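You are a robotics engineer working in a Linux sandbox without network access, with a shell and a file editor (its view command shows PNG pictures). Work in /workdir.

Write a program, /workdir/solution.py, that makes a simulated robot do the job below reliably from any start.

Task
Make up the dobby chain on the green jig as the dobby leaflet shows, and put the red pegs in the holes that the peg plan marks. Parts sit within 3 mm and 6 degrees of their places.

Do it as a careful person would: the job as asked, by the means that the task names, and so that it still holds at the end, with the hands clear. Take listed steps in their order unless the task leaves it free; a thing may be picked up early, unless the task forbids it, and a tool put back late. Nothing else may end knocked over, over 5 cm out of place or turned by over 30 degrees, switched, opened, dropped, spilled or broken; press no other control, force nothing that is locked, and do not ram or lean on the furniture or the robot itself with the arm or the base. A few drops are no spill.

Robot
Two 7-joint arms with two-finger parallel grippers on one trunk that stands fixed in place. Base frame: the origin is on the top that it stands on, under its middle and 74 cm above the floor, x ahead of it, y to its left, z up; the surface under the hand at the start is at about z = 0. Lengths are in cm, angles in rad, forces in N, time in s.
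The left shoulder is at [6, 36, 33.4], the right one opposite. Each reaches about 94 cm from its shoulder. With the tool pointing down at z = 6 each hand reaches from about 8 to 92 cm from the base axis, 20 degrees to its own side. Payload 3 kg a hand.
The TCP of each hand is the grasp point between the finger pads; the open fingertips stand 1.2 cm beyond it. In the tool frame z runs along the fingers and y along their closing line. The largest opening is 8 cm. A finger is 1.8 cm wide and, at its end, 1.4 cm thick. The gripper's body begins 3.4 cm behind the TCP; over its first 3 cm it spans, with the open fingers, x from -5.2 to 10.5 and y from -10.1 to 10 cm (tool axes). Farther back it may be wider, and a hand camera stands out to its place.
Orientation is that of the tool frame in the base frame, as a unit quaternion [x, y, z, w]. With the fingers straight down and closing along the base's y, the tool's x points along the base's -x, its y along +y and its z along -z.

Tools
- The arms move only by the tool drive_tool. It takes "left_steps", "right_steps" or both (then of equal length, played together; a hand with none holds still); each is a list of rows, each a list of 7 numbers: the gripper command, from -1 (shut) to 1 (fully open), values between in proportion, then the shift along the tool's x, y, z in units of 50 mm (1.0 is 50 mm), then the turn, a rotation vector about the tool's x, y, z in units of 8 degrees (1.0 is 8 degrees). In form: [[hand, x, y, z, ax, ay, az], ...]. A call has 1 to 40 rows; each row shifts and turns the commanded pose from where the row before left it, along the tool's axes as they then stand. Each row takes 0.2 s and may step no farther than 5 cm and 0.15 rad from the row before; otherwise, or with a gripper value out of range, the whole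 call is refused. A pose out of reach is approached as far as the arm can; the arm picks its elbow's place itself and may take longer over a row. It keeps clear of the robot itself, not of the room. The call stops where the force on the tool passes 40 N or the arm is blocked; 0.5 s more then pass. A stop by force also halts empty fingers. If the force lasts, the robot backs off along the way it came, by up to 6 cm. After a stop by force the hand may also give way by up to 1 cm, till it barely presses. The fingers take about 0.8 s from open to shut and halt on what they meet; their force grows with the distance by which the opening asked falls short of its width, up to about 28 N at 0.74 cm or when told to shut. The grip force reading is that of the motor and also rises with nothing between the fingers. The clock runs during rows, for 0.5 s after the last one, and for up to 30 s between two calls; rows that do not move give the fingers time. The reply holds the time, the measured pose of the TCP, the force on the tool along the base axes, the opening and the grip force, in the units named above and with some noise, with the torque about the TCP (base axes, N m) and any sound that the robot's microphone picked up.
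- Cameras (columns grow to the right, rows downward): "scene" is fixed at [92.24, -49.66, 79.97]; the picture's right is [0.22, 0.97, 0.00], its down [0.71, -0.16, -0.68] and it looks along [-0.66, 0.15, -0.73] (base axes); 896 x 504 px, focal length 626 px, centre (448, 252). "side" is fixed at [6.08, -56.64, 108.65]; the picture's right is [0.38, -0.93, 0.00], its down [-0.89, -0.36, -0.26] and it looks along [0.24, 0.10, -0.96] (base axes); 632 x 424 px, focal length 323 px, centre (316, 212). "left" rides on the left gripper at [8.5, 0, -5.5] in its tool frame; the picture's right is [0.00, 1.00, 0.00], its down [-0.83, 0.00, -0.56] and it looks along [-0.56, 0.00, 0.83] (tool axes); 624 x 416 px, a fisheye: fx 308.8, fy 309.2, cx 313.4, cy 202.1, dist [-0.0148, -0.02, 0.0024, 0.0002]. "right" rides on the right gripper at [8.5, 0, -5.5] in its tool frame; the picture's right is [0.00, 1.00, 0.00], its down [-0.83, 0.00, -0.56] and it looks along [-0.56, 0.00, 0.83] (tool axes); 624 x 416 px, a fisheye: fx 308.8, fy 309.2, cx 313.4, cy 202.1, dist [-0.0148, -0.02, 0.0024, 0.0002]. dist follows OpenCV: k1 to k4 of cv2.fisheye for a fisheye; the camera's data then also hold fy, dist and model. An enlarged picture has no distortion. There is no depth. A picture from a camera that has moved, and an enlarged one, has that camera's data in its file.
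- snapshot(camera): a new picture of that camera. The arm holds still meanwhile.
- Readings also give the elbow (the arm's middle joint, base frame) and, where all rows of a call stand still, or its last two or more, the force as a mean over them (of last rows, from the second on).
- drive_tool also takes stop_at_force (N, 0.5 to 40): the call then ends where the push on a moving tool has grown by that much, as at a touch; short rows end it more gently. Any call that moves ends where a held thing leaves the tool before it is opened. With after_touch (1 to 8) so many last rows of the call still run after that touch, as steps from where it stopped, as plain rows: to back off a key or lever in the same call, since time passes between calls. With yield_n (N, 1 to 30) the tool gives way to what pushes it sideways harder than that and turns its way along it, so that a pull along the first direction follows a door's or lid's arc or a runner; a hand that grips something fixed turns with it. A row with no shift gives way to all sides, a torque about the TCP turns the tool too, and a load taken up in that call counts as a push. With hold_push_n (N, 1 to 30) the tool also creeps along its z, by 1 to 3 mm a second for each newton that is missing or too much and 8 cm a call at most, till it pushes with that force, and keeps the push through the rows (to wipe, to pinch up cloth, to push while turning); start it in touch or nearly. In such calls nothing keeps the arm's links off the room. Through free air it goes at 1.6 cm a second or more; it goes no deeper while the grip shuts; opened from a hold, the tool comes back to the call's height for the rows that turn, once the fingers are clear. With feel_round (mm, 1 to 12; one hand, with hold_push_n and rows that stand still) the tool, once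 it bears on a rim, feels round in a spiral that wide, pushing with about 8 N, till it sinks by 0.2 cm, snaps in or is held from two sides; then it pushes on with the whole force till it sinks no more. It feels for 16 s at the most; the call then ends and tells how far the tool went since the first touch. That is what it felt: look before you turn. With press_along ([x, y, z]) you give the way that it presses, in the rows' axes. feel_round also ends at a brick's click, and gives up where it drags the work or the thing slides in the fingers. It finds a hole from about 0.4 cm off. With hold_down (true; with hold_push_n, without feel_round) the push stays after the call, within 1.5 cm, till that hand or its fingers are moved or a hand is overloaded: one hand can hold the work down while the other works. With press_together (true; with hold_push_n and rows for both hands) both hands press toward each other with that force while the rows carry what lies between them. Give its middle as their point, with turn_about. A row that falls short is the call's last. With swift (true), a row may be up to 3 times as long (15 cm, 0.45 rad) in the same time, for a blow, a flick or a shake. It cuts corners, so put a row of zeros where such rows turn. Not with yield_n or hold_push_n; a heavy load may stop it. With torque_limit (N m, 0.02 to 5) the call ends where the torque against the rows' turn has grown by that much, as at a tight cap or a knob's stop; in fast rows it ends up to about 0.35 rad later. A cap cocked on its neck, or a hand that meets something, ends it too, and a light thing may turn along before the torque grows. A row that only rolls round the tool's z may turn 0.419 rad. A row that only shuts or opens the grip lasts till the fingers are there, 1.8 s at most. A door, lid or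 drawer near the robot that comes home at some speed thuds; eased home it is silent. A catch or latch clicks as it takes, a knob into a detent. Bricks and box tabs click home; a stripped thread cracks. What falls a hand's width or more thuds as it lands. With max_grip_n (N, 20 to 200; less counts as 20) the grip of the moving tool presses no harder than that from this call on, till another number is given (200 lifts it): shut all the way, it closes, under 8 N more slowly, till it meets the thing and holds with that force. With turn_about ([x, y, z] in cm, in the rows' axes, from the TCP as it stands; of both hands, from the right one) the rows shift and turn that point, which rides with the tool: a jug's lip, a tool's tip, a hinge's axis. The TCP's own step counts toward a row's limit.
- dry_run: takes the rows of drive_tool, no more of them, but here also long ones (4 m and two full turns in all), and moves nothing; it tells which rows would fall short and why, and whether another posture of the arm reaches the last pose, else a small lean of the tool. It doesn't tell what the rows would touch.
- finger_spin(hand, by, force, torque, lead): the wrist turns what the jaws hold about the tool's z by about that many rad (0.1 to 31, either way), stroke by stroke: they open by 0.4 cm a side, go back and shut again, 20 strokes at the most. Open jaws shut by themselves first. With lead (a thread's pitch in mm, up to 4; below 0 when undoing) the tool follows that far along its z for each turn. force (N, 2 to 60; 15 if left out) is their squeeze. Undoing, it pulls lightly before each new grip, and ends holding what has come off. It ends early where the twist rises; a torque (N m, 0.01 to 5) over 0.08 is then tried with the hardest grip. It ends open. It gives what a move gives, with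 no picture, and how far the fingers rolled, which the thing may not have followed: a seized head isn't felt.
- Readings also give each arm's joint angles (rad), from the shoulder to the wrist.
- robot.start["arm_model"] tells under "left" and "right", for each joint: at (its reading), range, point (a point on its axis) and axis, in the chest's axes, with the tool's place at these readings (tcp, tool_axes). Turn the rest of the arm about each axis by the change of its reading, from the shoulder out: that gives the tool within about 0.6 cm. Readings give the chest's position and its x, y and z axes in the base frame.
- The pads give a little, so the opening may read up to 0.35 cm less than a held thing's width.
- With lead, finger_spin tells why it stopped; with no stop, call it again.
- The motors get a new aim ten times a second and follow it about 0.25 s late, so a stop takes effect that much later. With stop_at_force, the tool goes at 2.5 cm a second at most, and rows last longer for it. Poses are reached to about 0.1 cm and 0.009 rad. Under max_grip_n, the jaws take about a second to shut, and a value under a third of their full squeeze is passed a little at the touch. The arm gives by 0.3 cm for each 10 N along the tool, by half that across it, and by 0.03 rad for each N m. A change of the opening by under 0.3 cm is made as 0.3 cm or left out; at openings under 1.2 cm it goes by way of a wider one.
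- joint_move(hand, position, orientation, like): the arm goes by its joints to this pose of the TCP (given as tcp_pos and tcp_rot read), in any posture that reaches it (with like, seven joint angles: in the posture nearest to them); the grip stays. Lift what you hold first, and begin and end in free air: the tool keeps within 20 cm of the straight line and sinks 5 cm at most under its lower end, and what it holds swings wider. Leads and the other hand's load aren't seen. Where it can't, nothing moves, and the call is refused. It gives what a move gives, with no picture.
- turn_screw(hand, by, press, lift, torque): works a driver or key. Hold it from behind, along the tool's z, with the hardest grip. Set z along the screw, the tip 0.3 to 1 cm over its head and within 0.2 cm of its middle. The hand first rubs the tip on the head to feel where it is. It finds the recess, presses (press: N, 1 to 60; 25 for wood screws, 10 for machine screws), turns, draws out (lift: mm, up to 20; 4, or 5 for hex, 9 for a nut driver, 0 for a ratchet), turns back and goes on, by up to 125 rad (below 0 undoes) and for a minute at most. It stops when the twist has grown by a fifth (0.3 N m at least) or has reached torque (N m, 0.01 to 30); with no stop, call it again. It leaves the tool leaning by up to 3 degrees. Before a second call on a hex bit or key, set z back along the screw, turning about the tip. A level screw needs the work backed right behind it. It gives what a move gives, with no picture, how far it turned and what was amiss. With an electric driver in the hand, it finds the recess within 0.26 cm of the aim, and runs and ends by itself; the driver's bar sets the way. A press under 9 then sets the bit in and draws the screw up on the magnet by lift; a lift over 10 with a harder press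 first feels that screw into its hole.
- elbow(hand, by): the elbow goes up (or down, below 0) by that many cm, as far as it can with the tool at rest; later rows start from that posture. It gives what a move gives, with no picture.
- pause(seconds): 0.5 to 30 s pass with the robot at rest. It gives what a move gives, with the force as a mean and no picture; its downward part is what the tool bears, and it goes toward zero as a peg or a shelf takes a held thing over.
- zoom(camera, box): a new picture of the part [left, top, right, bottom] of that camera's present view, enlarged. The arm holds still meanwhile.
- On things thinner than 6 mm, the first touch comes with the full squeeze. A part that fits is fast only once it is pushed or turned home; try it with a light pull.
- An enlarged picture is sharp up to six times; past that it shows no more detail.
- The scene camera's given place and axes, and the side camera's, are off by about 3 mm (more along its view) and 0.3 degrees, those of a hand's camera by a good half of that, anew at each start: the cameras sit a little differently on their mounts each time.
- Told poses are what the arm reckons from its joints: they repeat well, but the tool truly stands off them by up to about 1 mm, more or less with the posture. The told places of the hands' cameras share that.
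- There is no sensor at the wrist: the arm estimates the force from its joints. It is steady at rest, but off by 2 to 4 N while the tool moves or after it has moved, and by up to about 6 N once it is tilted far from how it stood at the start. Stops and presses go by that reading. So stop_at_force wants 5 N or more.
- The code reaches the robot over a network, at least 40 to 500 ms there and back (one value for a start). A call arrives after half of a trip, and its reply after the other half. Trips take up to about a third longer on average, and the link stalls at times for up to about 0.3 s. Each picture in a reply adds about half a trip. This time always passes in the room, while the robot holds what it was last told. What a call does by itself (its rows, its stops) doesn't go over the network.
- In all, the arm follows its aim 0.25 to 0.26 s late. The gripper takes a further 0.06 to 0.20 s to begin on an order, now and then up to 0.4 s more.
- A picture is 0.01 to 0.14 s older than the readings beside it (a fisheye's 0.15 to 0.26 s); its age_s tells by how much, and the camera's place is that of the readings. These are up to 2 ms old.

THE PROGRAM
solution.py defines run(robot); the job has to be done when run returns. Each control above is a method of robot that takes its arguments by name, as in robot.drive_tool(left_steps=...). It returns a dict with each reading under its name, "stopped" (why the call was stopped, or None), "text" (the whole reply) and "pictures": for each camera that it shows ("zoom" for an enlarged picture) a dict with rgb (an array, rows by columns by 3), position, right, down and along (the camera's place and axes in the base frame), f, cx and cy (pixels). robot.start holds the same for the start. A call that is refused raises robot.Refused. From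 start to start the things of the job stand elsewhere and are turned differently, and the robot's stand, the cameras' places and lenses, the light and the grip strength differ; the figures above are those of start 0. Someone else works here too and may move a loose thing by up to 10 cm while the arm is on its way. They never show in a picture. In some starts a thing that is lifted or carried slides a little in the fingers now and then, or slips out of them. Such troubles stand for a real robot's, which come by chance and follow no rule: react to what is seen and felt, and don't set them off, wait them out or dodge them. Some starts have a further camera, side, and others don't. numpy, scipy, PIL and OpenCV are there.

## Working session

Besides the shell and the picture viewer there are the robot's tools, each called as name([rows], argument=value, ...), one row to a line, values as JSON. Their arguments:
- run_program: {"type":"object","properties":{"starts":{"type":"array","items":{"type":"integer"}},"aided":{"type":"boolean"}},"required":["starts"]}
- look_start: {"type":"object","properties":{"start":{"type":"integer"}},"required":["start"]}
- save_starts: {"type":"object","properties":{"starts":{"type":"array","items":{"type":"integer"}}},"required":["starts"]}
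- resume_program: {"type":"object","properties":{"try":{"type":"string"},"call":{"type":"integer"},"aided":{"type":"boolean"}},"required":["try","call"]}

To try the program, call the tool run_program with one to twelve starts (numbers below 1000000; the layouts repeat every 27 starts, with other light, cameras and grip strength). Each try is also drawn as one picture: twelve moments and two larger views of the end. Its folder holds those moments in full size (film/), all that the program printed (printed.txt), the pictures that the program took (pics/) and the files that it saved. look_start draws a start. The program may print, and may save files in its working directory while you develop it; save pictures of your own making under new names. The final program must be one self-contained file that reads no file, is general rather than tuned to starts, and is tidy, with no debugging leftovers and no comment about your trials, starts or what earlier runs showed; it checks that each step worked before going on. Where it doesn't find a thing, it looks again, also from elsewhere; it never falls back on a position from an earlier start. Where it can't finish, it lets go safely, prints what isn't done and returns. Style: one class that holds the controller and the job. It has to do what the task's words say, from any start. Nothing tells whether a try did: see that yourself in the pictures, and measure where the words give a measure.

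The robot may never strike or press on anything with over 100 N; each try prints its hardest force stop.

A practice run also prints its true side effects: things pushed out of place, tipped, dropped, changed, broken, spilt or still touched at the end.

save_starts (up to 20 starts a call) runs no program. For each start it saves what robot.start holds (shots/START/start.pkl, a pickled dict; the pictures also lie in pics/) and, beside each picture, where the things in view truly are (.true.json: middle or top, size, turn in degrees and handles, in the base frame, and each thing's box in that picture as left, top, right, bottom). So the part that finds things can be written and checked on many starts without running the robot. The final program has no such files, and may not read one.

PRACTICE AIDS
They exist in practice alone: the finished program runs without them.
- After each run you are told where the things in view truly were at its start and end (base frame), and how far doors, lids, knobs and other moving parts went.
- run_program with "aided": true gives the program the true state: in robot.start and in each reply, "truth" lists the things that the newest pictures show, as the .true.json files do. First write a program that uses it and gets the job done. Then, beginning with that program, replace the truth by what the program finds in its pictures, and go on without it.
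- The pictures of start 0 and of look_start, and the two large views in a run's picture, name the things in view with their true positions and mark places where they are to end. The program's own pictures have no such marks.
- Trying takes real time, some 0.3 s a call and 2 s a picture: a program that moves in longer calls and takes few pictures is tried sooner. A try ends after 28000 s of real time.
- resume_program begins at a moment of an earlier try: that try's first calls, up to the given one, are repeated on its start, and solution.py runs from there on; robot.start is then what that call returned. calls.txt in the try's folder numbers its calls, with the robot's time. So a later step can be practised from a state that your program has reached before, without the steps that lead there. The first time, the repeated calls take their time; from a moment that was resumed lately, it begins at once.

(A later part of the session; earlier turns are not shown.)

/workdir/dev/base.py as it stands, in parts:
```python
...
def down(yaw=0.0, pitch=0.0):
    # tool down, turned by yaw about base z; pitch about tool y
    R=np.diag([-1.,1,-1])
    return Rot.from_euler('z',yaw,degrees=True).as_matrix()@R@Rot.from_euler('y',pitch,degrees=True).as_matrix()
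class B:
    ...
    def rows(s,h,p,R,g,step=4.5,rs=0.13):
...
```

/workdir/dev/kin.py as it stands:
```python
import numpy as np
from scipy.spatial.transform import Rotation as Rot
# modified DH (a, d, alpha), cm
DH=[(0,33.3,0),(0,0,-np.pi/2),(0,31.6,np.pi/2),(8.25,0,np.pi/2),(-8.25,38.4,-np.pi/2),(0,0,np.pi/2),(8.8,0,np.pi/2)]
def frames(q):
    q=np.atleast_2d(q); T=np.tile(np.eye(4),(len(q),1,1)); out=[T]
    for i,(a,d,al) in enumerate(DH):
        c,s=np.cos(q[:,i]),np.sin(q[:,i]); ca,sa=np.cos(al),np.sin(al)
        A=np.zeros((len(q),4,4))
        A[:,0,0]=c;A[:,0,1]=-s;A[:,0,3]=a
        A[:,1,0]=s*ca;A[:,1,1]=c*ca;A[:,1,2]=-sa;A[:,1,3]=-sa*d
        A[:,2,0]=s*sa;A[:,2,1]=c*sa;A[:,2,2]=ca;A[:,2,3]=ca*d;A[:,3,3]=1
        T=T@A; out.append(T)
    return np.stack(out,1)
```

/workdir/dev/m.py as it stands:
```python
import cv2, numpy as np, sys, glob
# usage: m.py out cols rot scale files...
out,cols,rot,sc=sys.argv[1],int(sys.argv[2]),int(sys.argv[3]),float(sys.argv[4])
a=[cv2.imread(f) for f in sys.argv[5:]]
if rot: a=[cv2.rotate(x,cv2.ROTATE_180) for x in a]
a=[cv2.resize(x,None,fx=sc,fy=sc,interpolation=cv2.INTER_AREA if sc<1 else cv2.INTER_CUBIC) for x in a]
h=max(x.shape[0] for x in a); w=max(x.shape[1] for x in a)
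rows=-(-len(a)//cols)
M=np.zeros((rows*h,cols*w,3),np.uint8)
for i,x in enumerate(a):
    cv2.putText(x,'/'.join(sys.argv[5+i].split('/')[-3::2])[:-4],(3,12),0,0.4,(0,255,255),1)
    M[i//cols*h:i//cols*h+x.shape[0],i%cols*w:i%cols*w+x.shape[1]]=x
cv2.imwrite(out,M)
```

```bash
cd /workdir; cat >> dev/kin.py <<'E'
SG={'left':np.array([-1,1,-1,-1,-1,-1,-1.]),'right':np.array([1,1,1,-1,1,-1,1.])}
OFF=np.array([0,0,0,0,0,np.pi,0])
BASE={'left':np.array([6,36,0.1]),'right':np.array([6,-36,0.1])}
RNG=np.array([[-2.86234, 2.86234], [-1.72788, 1.72788], [-2.86234, 2.86234], [0.10472, 3.03687], [-2.86234, 2.86234], [-0.57596, 3.12414], [-3.64774, 2.07694]])
FL=np.diag([-1.,-1,1])
def fk(h,r):
    F=frames(np.atleast_2d(r)*SG[h]+OFF); F[:,:,:3,3]+=BASE[h]
    return F
def tcp(h,r):
    F=fk(h,r)[:,7]
    return F[:,:3,3]+20.7*F[:,:3,2], F[:,:3,:3]@FL
def rz(a):
    c,s=np.cos(a),np.sin(a);o=np.zeros_like(c)
    return np.stack([c,-s,o,s,c,o,o,o,o+1],-1).reshape(*np.shape(a),3,3)
RX=np.array([[1,0,0],[0,0,-1],[0,1,0.]])
def ik(h,p,R,n=120):
    r7=np.linspace(*RNG[6],n); q7=r7*SG[h][6]
    R7=R@FL
    R6=R7@rz(-q7)@RX.T
    W=p-20.7*R[:,2]-8.8*R6[:,:,0]
    v=BASE[h]+[0,0,33.3]-W
    a,b=np.hypot(31.6,8.25),np.hypot(38.4,8.25)
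    with np.errstate(invalid='ignore'):
        inner=np.arccos((a*a+b*b-(v**2).sum(1))/(2*a*b))
        q4=inner-np.pi-np.arctan2(8.25,31.6)-np.arctan2(8.25,38.4)
        s4,c4=np.sin(q4),np.cos(q4)
        v4x=-8.25*c4-31.6*s4+8.25; v4y=8.25*s4-31.6*c4-38.4
        v6=np.einsum('nji,nj->ni',R6,v)
        ph=np.arctan2(v6[:,0],v6[:,1]); de=np.arccos(v4y/np.hypot(v6[:,0],v6[:,1]))
    out=[]
    for s in (1,-1):
        q6=ph+s*de
        v5=np.einsum('nij,nj->ni',RX@rz(q6),v6)
        q5=np.arctan2(0*v4x,v4x)-np.arctan2(v5[:,1],v5[:,0])
        R3=R6@np.swapaxes(RX@rz(q4)@RX.T@rz(q5)@RX@rz(q6),1,2)
        for t in (1,-1):
            q2=t*np.arccos(np.clip(R3[:,2,2],-1,1)); q1=np.arctan2(t*R3[:,1,2],t*R3[:,0,2]); q3=np.arctan2(t*R3[:,2,1],-t*R3[:,2,0])
            r=(np.stack([q1,q2,q3,q4,q5,q6,q7],1)-OFF)*SG[h]
            r[:,:6]=(r[:,:6]+np.pi)%(2*np.pi)-np.pi
            out.append(r[np.all((r>=RNG[:,0])&(r<=RNG[:,1]),1)])
    return np.concatenate(out)
E
cat > dev/k2.py <<'E'
import sys; sys.path.insert(0,'dev')
from kin import *
from base import down
np.set_printoptions(precision=2,suppress=True,linewidth=150)
for h,p,R in [('right',[50,-20,30],down(0)),('right',[26,-40,4],down(90)),('right',[26,-40,4],down(-90)),('left',[30,10,4],down(90)),('right',[18,-32,1.5],down(0))]:
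    r=ik(h,np.array(p,float),R,60)
    P,Q=tcp(h,r)
    print(h,p,len(r),np.abs(P-p).max() if len(r) else 0,np.abs(Q-R).max() if len(r) else 0)
    F=fk(h,r)
    m=np.minimum(r-RNG[:,0],RNG[:,1]-r).min(1)
    for i in range(0,len(r),max(1,len(r)//12)): print('  ',r[i],'elbow',F[i,4,:3,3],'wrist',F[i,5,:3,3],round(m[i],2))
E
python3 dev/k2.py
```

```text
right [50, -20, 30] 36 6.394884621840902e-14 1.5586609021373545e-15
   [ 1.76  1.55 -1.98  2.26  1.29  1.87 -0.54] elbow [ 7.49 -3.61 37.31] wrist [ 42.46 -15.45  50.7 ] 0.18
   [ 2.07  0.8  -1.89  2.32  0.8   1.25 -0.25] elbow [  2.95 -14.    57.34] wrist [ 41.48 -17.81  50.7 ] 0.71
   [ 2.4   0.4  -2.1   2.37  0.4   1.03  0.04] elbow [  4.6  -25.03  64.13] wrist [ 41.21 -20.35  50.7 ] 0.47
   [-2.    0.28  2.38  2.38 -0.23  0.98  0.52] elbow [  9.97 -41.    65.43] wrist [ 42.38 -24.41  50.7 ] 0.48
   [-1.49  0.59  1.95  2.35 -0.61  1.12  0.82] elbow [ 14.8  -50.47  61.33] wrist [ 43.97 -26.41  50.7 ] 0.69
   [-1.23  1.12  1.89  2.29 -1.03  1.49  1.11] elbow [ 22.44 -59.22  49.43] wrist [ 46.06 -27.87  50.7 ] 0.61
   [-1.25 -1.22  1.24  2.28  1.09  1.57 -0.45] elbow [ 4.26 -6.27 46.8 ] wrist [ 42.06 -16.21  50.7 ] 0.51
   [-0.99 -0.64  1.22  2.34  0.66  1.15 -0.15] elbow [  3.26 -17.85  60.41] wrist [ 41.31 -18.64  50.7 ] 0.7
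   [-0.54 -0.31  0.86  2.37  0.28  0.99  0.14] elbow [  5.48 -28.38  65.15] wrist [ 41.28 -21.2   50.7 ] 0.66
   [ 0.76 -0.22 -0.4   2.38 -0.1   0.96  0.43] elbow [  8.69 -37.89  65.89] wrist [ 41.99 -23.65  50.7 ] 0.66
   [ 1.53 -0.47 -1.11  2.36 -0.48  1.06  0.72] elbow [ 12.98 -47.28  63.25] wrist [ 43.38 -25.79  50.7 ] 0.68
   [ 1.82 -0.91 -1.26  2.31 -0.88  1.33  1.01] elbow [ 19.41 -56.68  54.83] wrist [ 45.32 -27.45  50.7 ] 0.73
right [26, -40, 4] 30 4.618527782440651e-14 9.863313619985436e-16
   [-0.17  0.21  0.3   2.89  2.2  -0.08 -3.65] elbow [ 20.63 -35.97  62.6 ] wrist [ 30.27 -32.3   24.7 ] 0.0
   [-0.04  0.19  0.22  2.93  2.06 -0.05 -3.45] elbow [ 20.02 -34.79  62.87] wrist [ 28.7  -31.63  24.7 ] 0.11
   [ 0.31  0.17 -0.08  2.98  1.92  0.01 -3.26] elbow [ 19.06 -32.57  63.14] wrist [ 27.04 -31.26  24.7 ] 0.06
   [ 1.12  0.23 -0.82  3.02  1.81  0.17 -3.07] elbow [ 16.98 -27.17  62.86] wrist [ 25.33 -31.23  24.7 ] 0.01
   [-0.95  0.17  0.31  2.99 -1.87  0.06 -0.35] elbow [ 15.69 -45.29  63.18] wrist [ 22.99 -48.27  24.7 ] 0.04
   [-0.44  0.18 -0.15  2.95 -2.   -0.03 -0.15] elbow [ 17.95 -42.99  62.98] wrist [ 24.64 -48.69  24.7 ] 0.09
   [-0.26  0.21 -0.28  2.9  -2.15 -0.07  0.04] elbow [ 19.16 -41.92  62.7 ] wrist [ 26.35 -48.79  24.7 ] 0.13
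   [-0.19  0.23 -0.31  2.87 -2.3  -0.09  0.23] elbow [ 19.97 -41.29  62.44] wrist [ 28.04 -48.56  24.7 ] 0.17
   [-0.17  0.24 -0.29  2.83 -2.44 -0.1   0.43] elbow [ 20.56 -40.84  62.23] wrist [ 29.65 -48.01  24.7 ] 0.2
   [-0.16  0.25 -0.24  2.8  -2.59 -0.11  0.62] elbow [ 21.01 -40.48  62.06] wrist [ 31.12 -47.15  24.7 ] 0.23
   [-0.17  0.26 -0.19  2.78 -2.73 -0.12  0.82] elbow [ 21.36 -40.14  61.93] wrist [ 32.41 -46.03  24.7 ] 0.13
   [-0.22  0.26  0.14  2.77  2.84 -0.12  1.79] elbow [ 21.86 -38.39  61.85] wrist [ 34.6  -38.12  24.7 ] 0.02
   [-0.23  0.25  0.2   2.79  2.7  -0.12  1.98] elbow [ 21.73 -37.98  61.96] wrist [ 34.07 -36.5   24.7 ] 0.1
   [-2.48 -0.18  2.73  3.    1.85  0.07 -3.16] elbow [ 18.28 -30.53  63.17] wrist [ 26.18 -31.2   24.7 ] 0.04
   [ 1.74 -0.21 -2.43  3.02 -1.82  0.14 -0.45] elbow [ 13.51 -47.58  63.  ] wrist [ 22.21 -47.94  24.7 ] 0.02
right [26, -40, 4] 34 4.618527782440651e-14 1.01138585400158e-15
   [-1.66  0.27  0.94  3.03 -1.8   0.22 -3.65] elbow [ 11.44 -49.68  62.55] wrist [ 21.73 -47.7   24.7 ] 0.0
   [-0.81  0.17  0.18  2.98 -1.89  0.03 -3.45] elbow [ 16.27 -44.68  63.16] wrist [ 23.3  -48.37  24.7 ] 0.05
   [-0.39  0.19 -0.19  2.94 -2.03 -0.04 -3.26] elbow [ 18.23 -42.73  62.93] wrist [ 24.96 -48.74  24.7 ] 0.1
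   [-0.24  0.21 -0.29  2.9  -2.18 -0.07 -3.07] elbow [ 19.34 -41.78  62.65] wrist [ 26.67 -48.77  24.7 ] 0.14
   [-0.19  0.23 -0.31  2.86 -2.32 -0.09 -2.87] elbow [ 20.09 -41.2   62.4 ] wrist [ 28.35 -48.48  24.7 ] 0.18
   [-0.17  0.24 -0.28  2.83 -2.47 -0.11 -2.68] elbow [ 20.65 -40.77  62.2 ] wrist [ 29.94 -47.87  24.7 ] 0.21
   [-0.16  0.25 -0.23  2.8  -2.62 -0.11 -2.48] elbow [ 21.08 -40.41  62.03] wrist [ 31.38 -46.96  24.7 ] 0.24
   [-0.17  0.26 -0.18  2.78 -2.76 -0.12 -2.29] elbow [ 21.41 -40.08  61.9 ] wrist [ 32.62 -45.79  24.7 ] 0.1
   [-0.22  0.26  0.15  2.77  2.81 -0.12 -1.32] elbow [ 21.84 -38.32  61.87] wrist [ 34.52 -37.81  24.7 ] 0.05
   [-0.23  0.25  0.21  2.79  2.67 -0.12 -1.12] elbow [ 21.69 -37.9   61.98] wrist [ 33.94 -36.21  24.7 ] 0.19
   [-0.23  0.24  0.27  2.82  2.52 -0.11 -0.93] elbow [ 21.47 -37.43  62.13] wrist [ 33.06 -34.75  24.7 ] 0.22
   [-0.22  0.23  0.3   2.85  2.38 -0.1  -0.74] elbow [ 21.15 -36.87  62.32] wrist [ 31.91 -33.48  24.7 ] 0.19
   [-0.18  0.22  0.31  2.88  2.23 -0.08 -0.54] elbow [ 20.73 -36.14  62.55] wrist [ 30.55 -32.46  24.7 ] 0.15
   [-0.08  0.2   0.25  2.92  2.08 -0.05 -0.35] elbow [ 20.15 -35.06  62.82] wrist [ 29.01 -31.73  24.7 ] 0.11
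   [ 0.21  0.17  0.01  2.97  1.94 -0.   -0.15] elbow [ 19.29 -33.13  63.1 ] wrist [ 27.36 -31.31  24.7 ] 0.07
   [ 0.95  0.2  -0.66  3.01  1.82  0.13  0.04] elbow [ 17.56 -28.64  63.05] wrist [ 25.65 -31.21  24.7 ] 0.02
   [ 1.92 -0.19 -2.58  3.01 -1.83  0.1  -3.55] elbow [ 14.47 -46.57  63.12] wrist [ 22.5  -48.07  24.7 ] 0.03
left [30, 10, 4] 57 4.263256414560601e-14 1.5094733658262056e-15
   [-0.97  1.61  1.3   2.7  -1.84  1.49 -2.97] elbow [30.24 57.59 29.81] wrist [31.52 18.67 24.7 ] 0.11
   [ 1.25  0.54 -0.58  2.34 -2.41 -0.44 -1.51] elbow [17.27 16.26 56.85] wrist [38.79  9.49 24.7 ] 0.14
   [ 1.02  0.5  -0.28  2.28 -2.78 -0.39 -1.12] elbow [19.5  18.21 57.23] wrist [37.94  6.21 24.7 ] 0.08
   [ 0.51  0.52  0.44  2.31  2.58 -0.41 -0.15] elbow [23.68 22.13 57.1 ] wrist [31.36  1.31 24.7 ] 0.16
   [ 0.25  0.6   0.76  2.38  2.19 -0.5   0.23] elbow [26.64 24.92 56.16] wrist [27.96  1.44 24.7 ] 0.08
   [-1.67 -0.63  2.3   2.4  -2.1  -0.53 -1.8 ] elbow [14.42 13.61 55.64] wrist [38.56 12.04 24.7 ] 0.04
   [-1.95 -0.53  2.64  2.32 -2.51 -0.42 -1.42] elbow [17.93 16.85 57.01] wrist [38.69  8.64 24.7 ] 0.15
   [-2.52 -0.51 -2.85  2.29  2.77 -0.39 -0.35] elbow [22.73 21.2  57.23] wrist [33.01  1.73 24.7 ] 0.01
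   [-2.75 -0.55 -2.55  2.34  2.39 -0.44  0.04] elbow [24.9  23.31 56.82] wrist [29.65  1.21 24.7 ] 0.11
   [ 0.52  0.24  0.19  2.81 -0.46  0.1  -3.55] elbow [18.64 26.99 62.13] wrist [26.5  18.07 24.7 ] 0.1
   [-0.02  0.33  0.61  2.75 -0.99  0.22 -3.16] elbow [22.64 31.55 61.15] wrist [29.82 18.8  24.7 ] 0.29
   [ 1.82  0.38 -0.75  2.73  1.11  0.28  1.59] elbow [ 7.1  17.87 60.54] wrist [21.2  10.18 24.7 ] 0.31
   [ 1.22  0.25 -0.25  2.8   0.57  0.12  1.98] elbow [13.28 22.09 62.04] wrist [21.93 13.5  24.7 ] 0.1
   [-1.1  -0.49  2.2   2.71  1.27  0.41  1.49] elbow [ 3.14 15.86 58.95] wrist [21.23  9.33 24.7 ] 0.33
   [-1.8  -0.26  2.8   2.79  0.7   0.14  1.88] elbow [12.3  21.3  61.87] wrist [21.63 12.7  24.7 ] 0.07
right [18, -32, 1.5] 14 4.263256414560601e-14 9.380362065102569e-16
   [-0.28  0.3   0.24  2.99 -2.68  0.16 -3.65] elbow [ 22.77 -38.82  61.28] wrist [ 25.7  -36.27  22.2 ] 0.0
   [-0.19  0.29  0.2   2.98 -2.74  0.14 -3.55] elbow [ 22.91 -37.68  61.29] wrist [ 26.07 -35.5   22.2 ] 0.05
   [-0.11  0.29  0.16  2.97 -2.79  0.13 -3.45] elbow [ 22.99 -36.61  61.28] wrist [ 26.37 -34.7   22.2 ] 0.06
   [-0.04  0.29  0.12  2.97 -2.84  0.12 -3.36] elbow [ 23.01 -35.59  61.27] wrist [ 26.6  -33.88  22.2 ] 0.02
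   [ 0.68  0.29 -0.12  2.97  2.84  0.12 -2.29] elbow [ 19.89 -26.17  61.27] wrist [ 23.79 -25.38  22.2 ] 0.02
   [ 0.75  0.29 -0.16  2.97  2.79  0.13 -2.19] elbow [ 19.27 -25.37  61.28] wrist [ 23.12 -24.85  22.2 ] 0.06
   [ 0.83  0.29 -0.19  2.98  2.74  0.14 -2.1 ] elbow [ 18.57 -24.56  61.29] wrist [ 22.41 -24.38  22.2 ] 0.05
   [ 0.92  0.3  -0.24  2.99  2.69  0.16 -2.  ] elbow [ 17.78 -23.74  61.28] wrist [ 21.65 -23.99  22.2 ] 0.04
   [ 1.01  0.3  -0.28  3.    2.64  0.17 -1.9 ] elbow [ 16.89 -22.91  61.27] wrist [ 20.86 -23.68  22.2 ] 0.03
   [ 1.12  0.3  -0.34  3.02  2.59  0.19 -1.8 ] elbow [ 15.89 -22.06  61.23] wrist [ 20.04 -23.44  22.2 ] 0.02
   [ 1.23  0.31 -0.4   3.03  2.54  0.21 -1.71] elbow [ 14.75 -21.2   61.17] wrist [ 19.2  -23.28  22.2 ] 0.01
   [-2.13 -0.3   2.86  3.    2.64  0.17 -1.9 ] elbow [ 16.89 -22.91  61.27] wrist [ 20.86 -23.68  22.2 ] 0.01
   [-2.03 -0.3   2.8   3.02  2.59  0.19 -1.8 ] elbow [ 15.89 -22.06  61.23] wrist [ 20.04 -23.44  22.2 ] 0.02
   [-1.92 -0.31  2.74  3.03  2.54  0.21 -1.71] elbow [ 14.75 -21.2   61.17] wrist [ 19.2  -23.28  22.2 ] 0.01
```

```bash
cd /workdir; cat dev/base.py dev/kin.py > solution.py; cat >> solution.py <<'E'
import time
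np.set_printoptions(precision=3,suppress=True,linewidth=150)
def run(robot):
    b=B(robot)
    def jm(h,p,R,near):
        r=ik(h,np.array(p,float),R,400)
        q=r[np.argmin(((r-near)**2).sum(1))]
        t=time.time()
        try:
            b.st=robot.joint_move(hand=h,position=list(map(float,p)),orientation=Rot.from_matrix(R).as_quat().tolist(),like=q.tolist())
        except robot.Refused as e:
            print('REFUSED',e); return
        print('JM',h,p,'want',q,'got',np.array(b.st[h+'_joint angles']),b.st[h+'_tcp_pos'],b.st[h+'_tcp_rot'],b.st['stopped'],b.st['time'],'real',round(time.time()-t,1))
    def go(h,p,R=None,**k):
        t=time.time()
        b.go(h,p,R,**k); print('    q',np.array(b.st[h+'_joint angles']),'fk',tcp(h,np.array(b.st[h+'_joint angles']))[0],'real',round(time.time()-t,1))
    jm('left',[40,36,35],down(0),np.array([0,-.3,0,2.4,0,1,0]))
    print(b.st['text'])
    jm('right',[30,-70,25],down(0),np.array([-1,0,0,2.4,0,1,-1]))
    jm('right',[26,-40,20],down(90),np.array([-.17,.24,-.29,2.83,-2.44,-.1,.43]))
    for z in (16,12,8,6,6,6): go('right',[26,-40,z])
    go('right',[26,-33,6]); go('right',[26,-48,6]); go('right',[39,-48,6]); go('right',[39,-33,6]); go('right',[26,-40,6]);  go('right',[26,-40,20])
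    print(robot.dry_run(right_steps=b.rows('right',np.array([12,-40,20.]),down(90),1))['text'])
    # side-ways elbow in a normal place
    jm('right',[45,-30,30],down(0),np.array([1.53,-0.47,-1.11,2.36,-0.48,1.06,0.72]))
    for z in (26,22,18,18,18): go('right',[45,-30,z])
    go('right',[45,-10,18]);go('right',[45,-30,18]);go('right',[45,-30,30])
    # pictures of the left gripper from the right hand
    jm('left',[35,15,35],down(0),np.array([0.6,-.3,0,2.4,0,1,0.6]))
    Rr=down(90,-56)
    jm('right',np.array([35,-20,38.])-Rr@np.array([8.5,0,-5.5]),Rr,np.array([0,-.3,0,2.4,0,1,0]))
    t=time.time();robot.snapshot(camera='right'); print('snap',time.time()-t); t=time.time();robot.zoom(camera='right',box=[200,100,430,300]);print('zoom',time.time()-t)
    go('left',[35,15,35],down(90))
    robot.zoom(camera='right',box=[200,100,430,300])
    go('left',[35,15,35],down(-90),g=-0.5)
    robot.zoom(camera='right',box=[200,100,430,300])
    robot.zoom(camera='right',box=[280,190,350,260])
    robot.snapshot(camera='left')
    robot.zoom(camera='left',box=[240,240,390,380])
    Rr=down(150,-56)
    jm('right',np.array([35,-20,38.])-Rr@np.array([8.5,0,-5.5]),Rr,np.array(b.st['right_joint angles']))
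    robot.snapshot(camera='right')
E
```

```text
(no output)
```

run_program(starts=[11])

```text
start 11: the program crashed; ended at 5 s after 2 calls; force stops 0; side effects: none; picture: runs/006_start11/film.png
truly, at the start (base frame, cm): dobby lag middle [35.8, -23.7, 0.9], turned 5.0 degrees; dobby lag middle [34.1, -18.1, 0.9], turned 2.0 degrees; dobby lag middle [36.9, -12.5, 0.9], turned -2.0 degrees; dobby lag middle [34.2, -6.3, 0.9], turned -177.0 degrees; brass link middle [23.8, -57.2, 1.1], turned -100.0 degrees; brass link middle [45.1, -52.6, 0.6], turned -36.0 degrees; brass link middle [19.9, -56.1, 1.1], turned -97.0 degrees; brass link middle [36.8, -90.9, 1.1], turned -95.0 degrees; brass link middle [12.2, -71.5, 1.1], turned 164.0 degrees; brass link middle [14.5, -80.2, 1.1], turned 102.0 degrees; dobby peg middle [15.0, -49.6, 1.8], turned 158.0 degrees; dobby peg middle [37.1, -57.0, 1.8], turned -93.0 degrees; dobby peg middle [18.8, -31.9, 0.6], turned 87.0 degrees; dobby peg middle [16.7, -59.9, 1.8], turned -165.0 degrees; dobby peg middle [15.6, -65.3, 1.8], turned -179.0 degrees; dobby peg middle [35.8, -70.6, 1.8], turned 171.0 degrees
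truly, at the end (base frame, cm): dobby lag middle [35.8, -23.7, 0.9], turned 5.0 degrees; dobby lag middle [34.1, -18.1, 0.9], turned 2.0 degrees; dobby lag middle [36.9, -12.5, 0.9], turned -2.0 degrees; dobby lag middle [34.2, -6.3, 0.9], turned -177.0 degrees; brass link middle [23.8, -57.2, 1.1], turned -100.0 degrees; brass link middle [45.1, -52.6, 0.6], turned -36.0 degrees; brass link middle [19.9, -56.1, 1.1], turned -97.0 degrees; brass link middle [36.8, -90.9, 1.1], turned -95.0 degrees; brass link middle [12.2, -71.5, 1.1], turned 164.0 degrees; brass link middle [14.5, -80.2, 1.1], turned 102.0 degrees; dobby peg middle [15.0, -49.6, 1.8], turned 158.0 degrees; dobby peg middle [37.1, -57.0, 1.8], turned -93.0 degrees; dobby peg middle [18.8, -31.9, 0.6], turned 87.0 degrees; dobby peg middle [16.7, -59.9, 1.8], turned -165.0 degrees; dobby peg middle [15.6, -65.3, 1.8], turned -179.0 degrees; dobby peg middle [35.8, -70.6, 1.8], turned 171.0 degrees
JM left [40, 36, 35] want [-0.006 -0.677  0.006  2.651  0.004  1.167 -0.003] got [-0.005 -0.679  0.003  2.655  0.002  1.162 -0.007] [39.99, 36.08, 34.98] [0.002, 1.0, 0.0, 0.003] None 2.9 real 1.2
time: 2.9
left_tcp_pos: [39.99, 36.08, 34.98]
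left_tcp_rot: [0.002, 1.0, 0.0, 0.003]
left_contact_force: [1.4, -2.5, 0.3]
left_wrist_torque: [0.17, 0.23, 0.2]
left_width: 8.0
left_grasp_force: 0.1
left_joint angles: [-0.005, -0.679, 0.003, 2.655, 0.002, 1.162, -0.007]
left_elbow: [-7.51, 35.92, 63.19]
right_tcp_pos: [6.88, -77.96, 35.26]
right_tcp_rot: [0.0, 1.0, 0.0, 0.0]
right_contact_force: [0.4, 0.5, 0.2]
right_wrist_torque: [-0.05, 0.07, -0.02]
right_width: 8.0
right_grasp_force: 0.2
right_joint angles: [-1.504, -0.405, -0.042, 2.438, -0.017, 1.11, -1.534]
right_elbow: [5.31, -31.1, 65.7]
chest position: [-0.01, -0.0, 33.41]
chest axes: [[1.0, 0.0001, 0.0], [-0.0001, 1.0, 0.0], [0.0, 0.0, 1.0]]
JM right [30, -70, 25] want [-0.986 -0.279  0.03   2.606  0.011  0.815 -0.965] got [-0.977 -0.279  0.023  2.606  0.005  0.815 -0.958] [29.99, -69.99, 25.0] [0.0, 1.0, -0.001, -0.001] None 4.7 real 0.7
Traceback (most recent call last):
  File "solution.py", line 105, in run
    jm('right',[26,-40,20],down(90),np.array([-.17,.24,-.29,2.83,-2.44,-.1,.43]))
    ~~^^^^^^^^^^^^^^^^^^^^^^^^^^^^^^^^^^^^^^^^^^^^^^^^^^^^^^^^^^^^^^^^^^^^^^^^^^^
  File "solution.py", line 92, in jm
    q=r[np.argmin(((r-near)**2).sum(1))]
        ~~~~~~~~~^^^^^^^^^^^^^^^^^^^^^^
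ValueError: attempt to get argmin of an empty sequence
```

```bash
ls /workdir/runs/*start11/pics/*.png
```

```text
/workdir/runs/006_start11/pics/000_left.png
/workdir/runs/006_start11/pics/000_right.png
/workdir/runs/006_start11/pics/000_scene.png
/workdir/runs/006_start11/pics/000_side.png
```

```bash
cd /workdir; cat > dev/k3.py <<'E'
import sys; sys.path.insert(0,'dev')
from kin import *
from base import down
for tilt in (0,10,20,30):
  print('tilt (pointing inward)',tilt)
  print('z\\r  '+' '.join(f'{r:9d}' for r in range(12,36,2)))
  for z in (35,30,25,20,16,12,8,4,1.5):
    row=[]
    for r in range(12,36,2):
        bn=bf=-1
        for yaw in (0,90,180,-90):
            R=Rot.from_euler('y',tilt,degrees=True).as_matrix()@down(yaw)
            q=ik('right',np.array([6+r,-36,z],float),R,200)
            q=q[q[:,3]>1.5]
            m=np.minimum(q-RNG[:,0],RNG[:,1]-q).min(1)
            n=np.abs(q[:,4])<1.2
            if n.any(): bn=max(bn,m[n].max())
            if (~n).any(): bf=max(bf,m[~n].max())
        row.append((f'{bn:.2f}' if bn>0 else '  - ')+'/'+(f'{bf:.2f}' if bf>0 else ' -  '))
    print(f'{z:4} ',' '.join(row))
E
python3 dev/k3.py
```

```text
tilt (pointing inward) 0
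z\r         12        14        16        18        20        22        24        26        28        30        32        34
  35  0.04/ -   0.07/ -   0.10/ -   0.14/ -   0.17/ -   0.21/ -   0.25/ -   0.29/ -   0.33/ -   0.38/ -   0.42/ -   0.47/ -  
  30    - / -     - / -     - / -   0.02/ -   0.06/ -   0.10/ -   0.15/ -   0.19/ -   0.24/ -   0.29/ -   0.33/ -   0.39/ -  
  25    - / -     - / -     - / -     - / -     - / -   0.01/ -   0.06/ -   0.11/ -   0.16/ -   0.21/ -   0.27/0.11 0.32/0.18
  20    - / -     - / -     - / -     - / -     - / -     - / -     - / -   0.03/0.05 0.09/0.11 0.15/0.16 0.21/0.22 0.26/0.28
  16    - / -     - /0.03   - /0.04   - /0.04   - /0.03   - /0.03   - /0.02   - /0.02 0.05/0.08 0.11/0.14 0.17/0.20 0.23/0.26
  12    - / -     - /0.03   - /0.09   - /0.14   - /0.17   - /0.15   - /0.14   - /0.12 0.04/0.10 0.10/0.13 0.17/0.19 0.23/0.25
   8    - / -     - /0.04   - /0.10   - /0.15   - /0.21   - /0.26   - /0.26   - /0.23 0.06/0.20 0.12/0.17 0.18/0.21 0.24/0.27
   4    - /0.02   - /0.07   - /0.12   - /0.18   - /0.23   - /0.28 0.01/0.34 0.06/0.35 0.11/0.31 0.17/0.27 0.22/0.26 0.28/0.31
 1.5    - /0.05   - /0.10   - /0.15   - /0.20   - /0.25 0.02/0.30 0.07/0.35 0.11/0.41 0.16/0.38 0.21/0.33 0.26/0.30 0.32/0.35
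tilt (pointing inward) 10
z\r         12        14        16        18        20        22        24        26        28        30        32        34
  35  0.12/ -   0.16/ -   0.19/ -   0.22/ -   0.26/ -   0.30/ -   0.34/ -   0.39/ -   0.43/ -   0.48/ -   0.52/ -   0.57/ -  
  30    - / -   0.03/ -   0.07/ -   0.11/ -   0.16/ -   0.20/ -   0.25/ -   0.29/ -   0.34/ -   0.39/ -   0.44/ -   0.49/ -  
  25    - / -     - / -     - / -   0.02/ -   0.07/ -   0.11/ -   0.17/ -   0.22/ -   0.27/ -   0.32/ -   0.37/ -   0.43/ -  
  20    - / -     - / -     - / -     - / -     - / -   0.05/ -   0.10/ -   0.16/ -   0.22/0.05 0.27/0.12 0.33/0.16 0.39/0.20
  16    - / -     - / -     - / -     - / -     - / -     - /0.01 0.06/0.07 0.12/0.13 0.18/0.19 0.24/0.25 0.30/0.31 0.36/0.37
  12    - /0.07   - /0.08   - /0.07   - /0.05   - /0.03   - /0.01 0.03/0.06 0.10/0.12 0.16/0.18 0.22/0.24 0.28/0.30 0.35/0.36
   8    - /0.09   - /0.15   - /0.20   - /0.17   - /0.14   - /0.11 0.04/0.08 0.10/0.13 0.16/0.19 0.22/0.25 0.29/0.31 0.35/0.37
   4    - /0.13   - /0.18   - /0.23   - /0.28   - /0.25 0.02/0.21 0.08/0.18 0.13/0.17 0.19/0.22 0.25/0.28 0.31/0.34 0.37/0.40
 1.5    - /0.16   - /0.21   - /0.26   - /0.31 0.01/0.32 0.06/0.27 0.11/0.23 0.17/0.20 0.22/0.25 0.28/0.31 0.34/0.36 0.40/0.42
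tilt (pointing inward) 20
z\r         12        14        16        18        20        22        24        26        28        30        32        34
  35  0.19/ -   0.23/ -   0.26/ -   0.30/ -   0.34/ -   0.39/ -   0.43/ -   0.48/ -   0.52/ -   0.57/ -   0.62/ -   0.68/ -  
  30  0.07/ -   0.11/ -   0.16/ -   0.20/ -   0.25/ -   0.29/ -   0.34/ -   0.39/ -   0.44/ -   0.49/ -   0.54/ -   0.60/ -  
  25    - / -   0.02/ -   0.07/ -   0.11/ -   0.17/ -   0.22/ -   0.27/ -   0.32/ -   0.37/ -   0.43/ -   0.48/ -   0.53/ -  
  20    - / -     - / -     - / -   0.05/ -   0.11/ -   0.16/ -   0.21/ -   0.27/ -   0.33/ -   0.38/ -   0.44/ -   0.49/ -  
  16    - / -     - / -     - / -   0.02/ -   0.07/ -   0.13/ -   0.19/0.00 0.25/0.06 0.30/0.08 0.36/0.11 0.42/0.14 0.47/0.13
  12    - / -     - / -     - / -     - / -   0.04/0.06 0.10/0.12 0.17/0.18 0.23/0.24 0.29/0.30 0.35/0.35 0.41/0.34 0.47/0.35
   8    - /0.11   - /0.08   - /0.05   - /0.02 0.04/0.07 0.10/0.13 0.16/0.19 0.22/0.24 0.28/0.30 0.35/0.36 0.41/0.42 0.47/0.48
   4    - /0.23   - /0.19   - /0.15 0.01/0.11 0.06/0.09 0.12/0.15 0.18/0.21 0.24/0.27 0.30/0.33 0.37/0.39 0.43/0.44 0.49/0.50
 1.5    - /0.27   - /0.25   - /0.21 0.04/0.16 0.10/0.13 0.15/0.18 0.21/0.24 0.27/0.29 0.33/0.35 0.39/0.41 0.44/0.47 0.51/0.52
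tilt (pointing inward) 30
z\r         12        14        16        18        20        22        24        26        28        30        32        34
  35  0.25/ -   0.29/ -   0.33/ -   0.37/ -   0.42/ -   0.46/ -   0.51/ -   0.56/ -   0.61/ -   0.66/ -   0.72/ -   0.77/ -  
  30  0.14/ -   0.19/ -   0.23/ -   0.28/ -   0.33/ -   0.38/ -   0.43/ -   0.48/ -   0.53/ -   0.59/ -   0.64/ -   0.70/ -  
  25  0.05/ -   0.10/ -   0.15/ -   0.20/ -   0.26/ -   0.31/ -   0.36/ -   0.41/ -   0.47/ -   0.52/ -   0.58/ -   0.64/ -  
  20    - / -   0.04/ -   0.10/ -   0.15/ -   0.21/ -   0.26/ -   0.32/ -   0.37/ -   0.43/ -   0.48/ -   0.54/ -   0.60/ -  
  16    - / -   0.01/ -   0.07/ -   0.13/ -   0.18/ -   0.24/ -   0.29/ -   0.35/ -   0.41/ -   0.47/ -   0.52/ -   0.58/ -  
  12    - / -     - /0.00 0.05/0.06 0.12/0.08 0.18/0.09 0.23/0.07 0.29/0.08 0.35/0.07 0.40/0.05 0.46/0.06 0.52/0.05 0.58/0.05
   8    - / -     - /0.01 0.04/0.07 0.10/0.13 0.17/0.19 0.23/0.24 0.29/0.30 0.36/0.32 0.41/0.30 0.47/0.26 0.53/0.27 0.58/0.24
   4    - /0.07 0.01/0.04 0.07/0.10 0.12/0.16 0.19/0.21 0.25/0.27 0.31/0.33 0.37/0.38 0.43/0.44 0.49/0.46 0.55/0.41 0.60/0.39
 1.5    - /0.12 0.04/0.08 0.10/0.13 0.15/0.18 0.21/0.24 0.27/0.29 0.33/0.35 0.39/0.40 0.45/0.46 0.51/0.51 0.57/0.50 0.62/0.44
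```

```bash
cd /workdir; python3 - <<'E'
s=open('solution.py').read()
s=s.replace("jm('right',[26,-40,20],down(90)","jm('right',[40,-40,20],down(90),np.array([-.17,.24,-.29,2.5,-2.44,-.3,.43]))\n    go('right',[40,-40,12]); go('right',[26,-40,12])\n    jm('right',[26,-40,12],down(90)").replace("for z in (16,12,8,6,6,6)","for z in (12,8,6,6,6)").replace("go('right',[26,-40,20])","go('right',[26,-40,12])").replace("np.array([12,-40,20.])","np.array([12,-40,12.])")
s=s.replace("    # side-ways","    go('right',[40,-40,12]); go('right',[40,-40,20])\n    # side-ways")
s=s.replace("        q=r[np.argmin","        if not len(r): print('no ik',p); return\n        q=r[np.argmin")
open('solution.py','w').write(s)
E
```

```text
(no output)
```

run_program(starts=[11], aided=true)

```text
start 11: the program ran to its end; ended at 74 s after 42 calls; force stops 0; side effects: none; picture: runs/007_start11/film.png
truly, at the start (base frame, cm): dobby lag middle [35.8, -23.7, 0.9], turned 5.0 degrees; dobby lag middle [34.1, -18.1, 0.9], turned 2.0 degrees; dobby lag middle [36.9, -12.5, 0.9], turned -2.0 degrees; dobby lag middle [34.2, -6.3, 0.9], turned -177.0 degrees; brass link middle [23.8, -57.2, 1.1], turned -100.0 degrees; brass link middle [45.1, -52.6, 0.6], turned -36.0 degrees; brass link middle [19.9, -56.1, 1.1], turned -97.0 degrees; brass link middle [36.8, -90.9, 1.1], turned -95.0 degrees; brass link middle [12.2, -71.5, 1.1], turned 164.0 degrees; brass link middle [14.5, -80.2, 1.1], turned 102.0 degrees; dobby peg middle [15.0, -49.6, 1.8], turned 158.0 degrees; dobby peg middle [37.1, -57.0, 1.8], turned -93.0 degrees; dobby peg middle [18.8, -31.9, 0.6], turned 87.0 degrees; dobby peg middle [16.7, -59.9, 1.8], turned -165.0 degrees; dobby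 peg middle [15.6, -65.3, 1.8], turned -179.0 degrees; dobby peg middle [35.8, -70.6, 1.8], turned 171.0 degrees
truly, at the end (base frame, cm): dobby lag middle [35.8, -23.7, 0.9], turned 5.0 degrees; dobby lag middle [34.1, -18.1, 0.9], turned 2.0 degrees; dobby lag middle [36.9, -12.5, 0.9], turned -2.0 degrees; dobby lag middle [34.2, -6.3, 0.9], turned -177.0 degrees; brass link middle [23.8, -57.2, 1.1], turned -100.0 degrees; brass link middle [45.1, -52.6, 0.6], turned -36.0 degrees; brass link middle [19.9, -56.1, 1.1], turned -97.0 degrees; brass link middle [36.8, -90.9, 1.1], turned -95.0 degrees; brass link middle [12.2, -71.5, 1.1], turned 164.0 degrees; brass link middle [14.5, -80.2, 1.1], turned 102.0 degrees; dobby peg middle [15.0, -49.6, 1.8], turned 158.0 degrees; dobby peg middle [37.1, -57.0, 1.8], turned -93.0 degrees; dobby peg middle [18.8, -31.9, 0.6], turned 87.0 degrees; dobby peg middle [16.7, -59.9, 1.8], turned -165.0 degrees; dobby peg middle [15.6, -65.3, 1.8], turned -179.0 degrees; dobby peg middle [35.8, -70.6, 1.8], turned 171.0 degrees
, 30.01] [-0.001, 1.0, -0.001, 0.001] None 45.3 real 2.4
right -> [45, -30, 26] got [44.98, -30.04, 25.98] None [1.3, 1.8, 2.1] 8.0 46.3
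    q [ 1.251 -0.747 -1.073  2.608 -0.745  1.086  0.723] fk [[ 44.989 -30.04   26.017]] real 0.8
right -> [45, -30, 22] got [44.96, -29.97, 21.98] None [0.1, 1.0, 1.3] 8.0 47.2
    q [ 1.3   -0.677 -1.183  2.649 -0.791  0.962  0.735] fk [[ 44.916 -29.955  21.947]] real 0.6
right -> [45, -30, 18] got [45.03, -30.0, 18.05] None [0.5, 1.1, 2.1] 8.0 48.3
    q [ 1.388 -0.59  -1.326  2.672 -0.831  0.826  0.745] fk [[ 45.005 -29.975  18.028]] real 0.5
right -> [45, -30, 18] got [45.02, -29.97, 18.03] None [0.9, 1.5, 1.9] 8.0 49.2
    q [ 1.386 -0.59  -1.325  2.674 -0.833  0.822  0.747] fk [[ 44.997 -29.95   18.022]] real 0.3
right -> [45, -30, 18] got [45.01, -29.97, 17.92] None [1.0, 1.1, 1.3] 8.0 50.2
    q [ 1.389 -0.588 -1.33   2.674 -0.833  0.819  0.747] fk [[ 45.002 -29.975  17.919]] real 0.4
right -> [45, -10, 18] got [45.03, -10.07, 18.07] None [0.4, 0.4, 0.1] 8.0 52.8
    q [ 2.197 -0.358 -1.642  2.466 -0.559  0.728  0.986] fk [[ 45.11  -10.099  18.1  ]] real 1.0
right -> [45, -30, 18] got [45.05, -29.85, 17.86] None [0.9, 1.0, 0.4] 8.0 55.2
    q [ 1.391 -0.576 -1.328  2.674 -0.824  0.81   0.744] fk [[ 45.044 -29.831  17.883]] real 1.3
right -> [45, -30, 30] got [44.98, -30.14, 30.06] None [0.9, 1.1, 0.0] 8.0 56.8
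    q [ 1.22  -0.791 -0.979  2.557 -0.691  1.196  0.703] fk [[ 44.911 -30.098  29.998]] real 0.6
JM left [35, 15, 35] want [ 0.6   -0.612  0.024  2.607  0.015  1.146  0.613] got [ 0.579 -0.613  0.044  2.608  0.023  1.147  0.604] [35.01, 15.01, 34.99] [0.001, 1.0, 0.002, 0.002] None 58.7 real 0.7
JM right [ 35.    -10.687  41.971] want [ 1.137 -0.985 -0.603  2.825  0.463  0.617 -1.266] got [ 1.134 -0.983 -0.6    2.822  0.463  0.621 -1.265] [35.0, -10.69, 41.96] [-0.625, 0.625, 0.331, 0.331] None 63.0 real 2.0
snap 1.698601245880127
zoom 2.1062698364257812
left -> [35, 15, 35] got [34.98, 15.01, 34.98] None [0.6, 0.0, 0.6] 8.0 67.2
    q [ 0.227 -0.651  0.354  2.599  0.234  1.176  1.995] fk [[34.988 14.996 35.013]] real 1.1
left -> [35, 15, 35] got [35.03, 15.02, 34.94] None [2.1, -0.7, -1.7] 1.99 69.8
    q [-0.723 -1.314  0.956  2.513  0.923  1.696  2.073] fk [[35.035 15.059 34.971]] real 1.2
JM right [ 26.935 -15.344  41.971] want [ 1.492 -1.003 -0.946  2.518  0.213  1.533 -1.725] got [ 1.47  -0.984 -0.932  2.519  0.23   1.534 -1.745] [26.91, -15.35, 42.0] [0.853, -0.229, -0.453, -0.124] None 73.6 real 1.1
```

```bash
ls /workdir/runs/007*/pics/*.png
```

```text
/workdir/runs/007_start11/pics/000_left.png
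/workdir/runs/007_start11/pics/000_right.png
/workdir/runs/007_start11/pics/000_scene.png
/workdir/runs/007_start11/pics/000_side.png
/workdir/runs/007_start11/pics/041_right.png
/workdir/runs/007_start11/pics/042_zoom.png
/workdir/runs/007_start11/pics/045_zoom.png
/workdir/runs/007_start11/pics/047_zoom.png
/workdir/runs/007_start11/pics/048_zoom.png
/workdir/runs/007_start11/pics/049_left.png
/workdir/runs/007_start11/pics/050_zoom.png
/workdir/runs/007_start11/pics/053_right.png
```

```bash
cd /workdir; sed -n 22,70p runs/007_start11/printed.txt; python3 dev/m.py dev/v.png 3 0 1 runs/007_start11/pics/0{41_right,42_zoom,45_zoom,47_zoom,48_zoom,49_left,50_zoom,53_right}.png
```

```text
JM right [40, -40, 20] want [ 0.768 -0.657 -1.     2.829 -0.745  0.86  -1.151] got [ 0.742 -0.632 -0.97   2.831 -0.71   0.843 -1.173] [40.0, -40.01, 20.0] [-0.706, 0.708, 0.001, -0.001] None 8.4 real 2.0
right -> [40, -40, 12] got [39.98, -40.03, 12.0] None [-0.2, 0.3, 1.7] 8.0 9.7
    q [ 0.967 -0.29  -1.251  2.869 -0.661  0.456 -1.229] fk [[ 40.028 -40.007  12.04 ]] real 0.9
right -> [26, -40, 12] got [31.91, -39.94, 11.96] None [1.1, 0.3, 0.3] 8.0 14.6
    q [-1.122 -1.07   1.463  3.03   1.398  1.084 -2.562] fk [[ 31.906 -39.938  11.959]] real 2.3
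JM right [26, -40, 12] want [-1.501 -0.116  1.197  2.805 -2.857 -0.393  1.001] got [-1.571 -0.138  1.251  2.808 -2.806 -0.398  0.939] [26.04, -39.99, 11.97] [-0.707, 0.708, 0.0, -0.001] None 21.3 real 2.2
right -> [26, -40, 12] got [25.93, -40.03, 12.06] None [1.4, 1.4, 0.3] 8.0 22.2
    q [-1.546 -0.143  1.22   2.812 -2.798 -0.401  0.925] fk [[ 25.94  -40.048  12.053]] real 0.5
right -> [26, -40, 8] got [25.98, -39.94, 7.93] None [1.6, 0.1, 2.6] 8.0 23.8
    q [-2.44  -0.178  2.037  2.84  -2.525 -0.271  0.574] fk [[ 25.976 -39.887   7.931]] real 0.4
right -> [26, -40, 6] got [26.09, -40.0, 5.97] None [-0.6, 0.5, 0.6] 8.0 24.8
    q [-2.754 -0.208  2.283  2.871 -2.299 -0.202  0.276] fk [[ 26.115 -40.043   5.969]] real 0.3
right -> [26, -40, 6] got [26.01, -40.04, 6.03] None [-0.2, 0.9, 1.1] 8.0 25.8
    q [-2.765 -0.201  2.285  2.876 -2.299 -0.199  0.269] fk [[ 26.014 -40.081   6.021]] real 0.3
right -> [26, -40, 6] got [25.97, -39.95, 6.02] None [0.3, 0.7, 0.3] 8.0 26.7
    q [-2.761 -0.199  2.285  2.878 -2.297 -0.197  0.271] fk [[ 26.015 -39.965   6.023]] real 0.4
right -> [26, -33, 6] got [25.94, -39.02, 6.02] None [1.0, 0.9, 0.8] 8.0 27.7
    q [-2.71  -0.195  2.274  2.887 -2.288 -0.194  0.3  ] fk [[ 25.942 -38.989   6.024]] real 0.5
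right -> [26, -48, 6] got [26.02, -45.47, 6.0] None [1.8, 0.9, 1.3] 8.0 28.9
    q [-2.88  -0.262  2.155  2.857 -2.136 -0.257 -0.127] fk [[ 26.027 -45.468   6.011]] real 0.3
right -> [39, -48, 6] got [39.06, -48.0, 5.99] None [-1.1, 1.3, 0.6] 8.0 30.4
    q [-2.761 -0.609  2.217  2.403 -2.154 -0.576  0.22 ] fk [[ 39.04  -47.996   6.033]] real 0.4
right -> [39, -33, 6] got [38.88, -32.96, 6.06] None [1.3, 0.8, 0.2] 8.0 32.0
    q [-2.302 -0.559  2.197  2.484 -2.142 -0.529  0.618] fk [[ 38.895 -33.012   6.07 ]] real 0.5
right -> [26, -40, 6] got [29.27, -38.21, 6.07] stopped in row 4 (right hand): the arm was blocked (arm near the robot's body); the commanded pose is now the measured one [0.8, 0.5, 1.6] 8.0 33.6
    q [-2.501 -0.295  2.136  2.827 -2.107 -0.288  0.206] fk [[ 29.272 -38.227   6.059]] real 0.8
right -> [26, -40, 12] got [26.16, -39.96, 12.0] None [1.0, 1.1, -0.1] 8.0 34.9
    q [-1.637 -0.204  1.262  2.831 -2.641 -0.415  0.724] fk [[ 26.13  -39.962  11.991]] real 0.5
right hand would fall short: row 1, 2, 3, 4 (row 1: the arm would meet the robot's body; short by 2.4 cm and 0.0 rad; no clear posture reaches the last pose from here)
right -> [40, -40, 12] got [39.94, -39.98, 11.99] None [0.0, 0.6, 0.9] 8.0 36.8
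    q [-2.564 -0.363  2.311  2.374 -2.641 -0.574  0.922] fk [[ 39.933 -40.038  11.97 ]] real 0.5
right -> [40, -40, 20] got [39.87, -39.98, 13.72] None [1.1, 2.4, 1.2] 8.0 38.0
    q [-2.705 -0.262  2.506  2.363 -2.855 -0.571  1.145] fk [[ 39.87  -39.954  13.732]] real 0.3
JM right [45, -30, 30] want [ 1.198 -0.764 -0.964  2.557 -0.663  1.176  0.685] got [ 1.23  -0.796 -0.986  2.553 -0.696  1.197  0.71 ] [45.02, -29.99, 30.01] [-0.001, 1.0, -0.001, 0.001] None 45.3 real 2.4
right -> [45, -30, 26] got [44.98, -30.04, 25.98] None [1.3, 1.8, 2.1] 8.0 46.3
    q [ 1.251 -0.747 -1.073  2.608 -0.745  1.086  0.723] fk [[ 44.989 -30.04   26.017]] real 0.8
right -> [45, -30, 22] got [44.96, -29.97, 21.98] None [0.1, 1.0, 1.3] 8.0 47.2
    q [ 1.3   -0.677 -1.183  2.649 -0.791  0.962  0.735] fk [[ 44.916 -29.955  21.947]] real 0.6
right -> [45, -30, 18] got [45.03, -30.0, 18.05] None [0.5, 1.1, 2.1] 8.0 48.3
    q [ 1.388 -0.59  -1.326  2.672 -0.831  0.826  0.745] fk [[ 45.005 -29.975  18.028]] real 0.5
right -> [45, -30, 18] got [45.02, -29.97, 18.03] None [0.9, 1.5, 1.9] 8.0 49.2
    q [ 1.386 -0.59  -1.325  2.674 -0.833  0.822  0.747] fk [[ 44.997 -29.95   18.022]] real 0.3
right -> [45, -30, 18] got [45.01, -29.97, 17.92] None [1.0, 1.1, 1.3] 8.0 50.2
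    q [ 1.389 -0.588 -1.33   2.674 -0.833  0.819  0.747] fk [[ 45.002 -29.975  17.919]] real 0.4
right -> [45, -10, 18] got [45.03, -10.07, 18.07] None [0.4, 0.4, 0.1] 8.0 52.8
    q [ 2.197 -0.358 -1.642  2.466 -0.559  0.728  0.986] fk [[ 45.11  -10.099  18.1  ]] real 1.0
right -> [45, -30, 18] got [45.05, -29.85, 17.86] None [0.9, 1.0, 0.4] 8.0 55.2
    q [ 1.391 -0.576 -1.328  2.674 -0.824  0.81   0.744] fk [[ 45.044 -29.831  17.883]] real 1.3
right -> [45, -30, 30] got [44.98, -30.14, 30.06] None [0.9, 1.1, 0.0] 8.0 56.8
```

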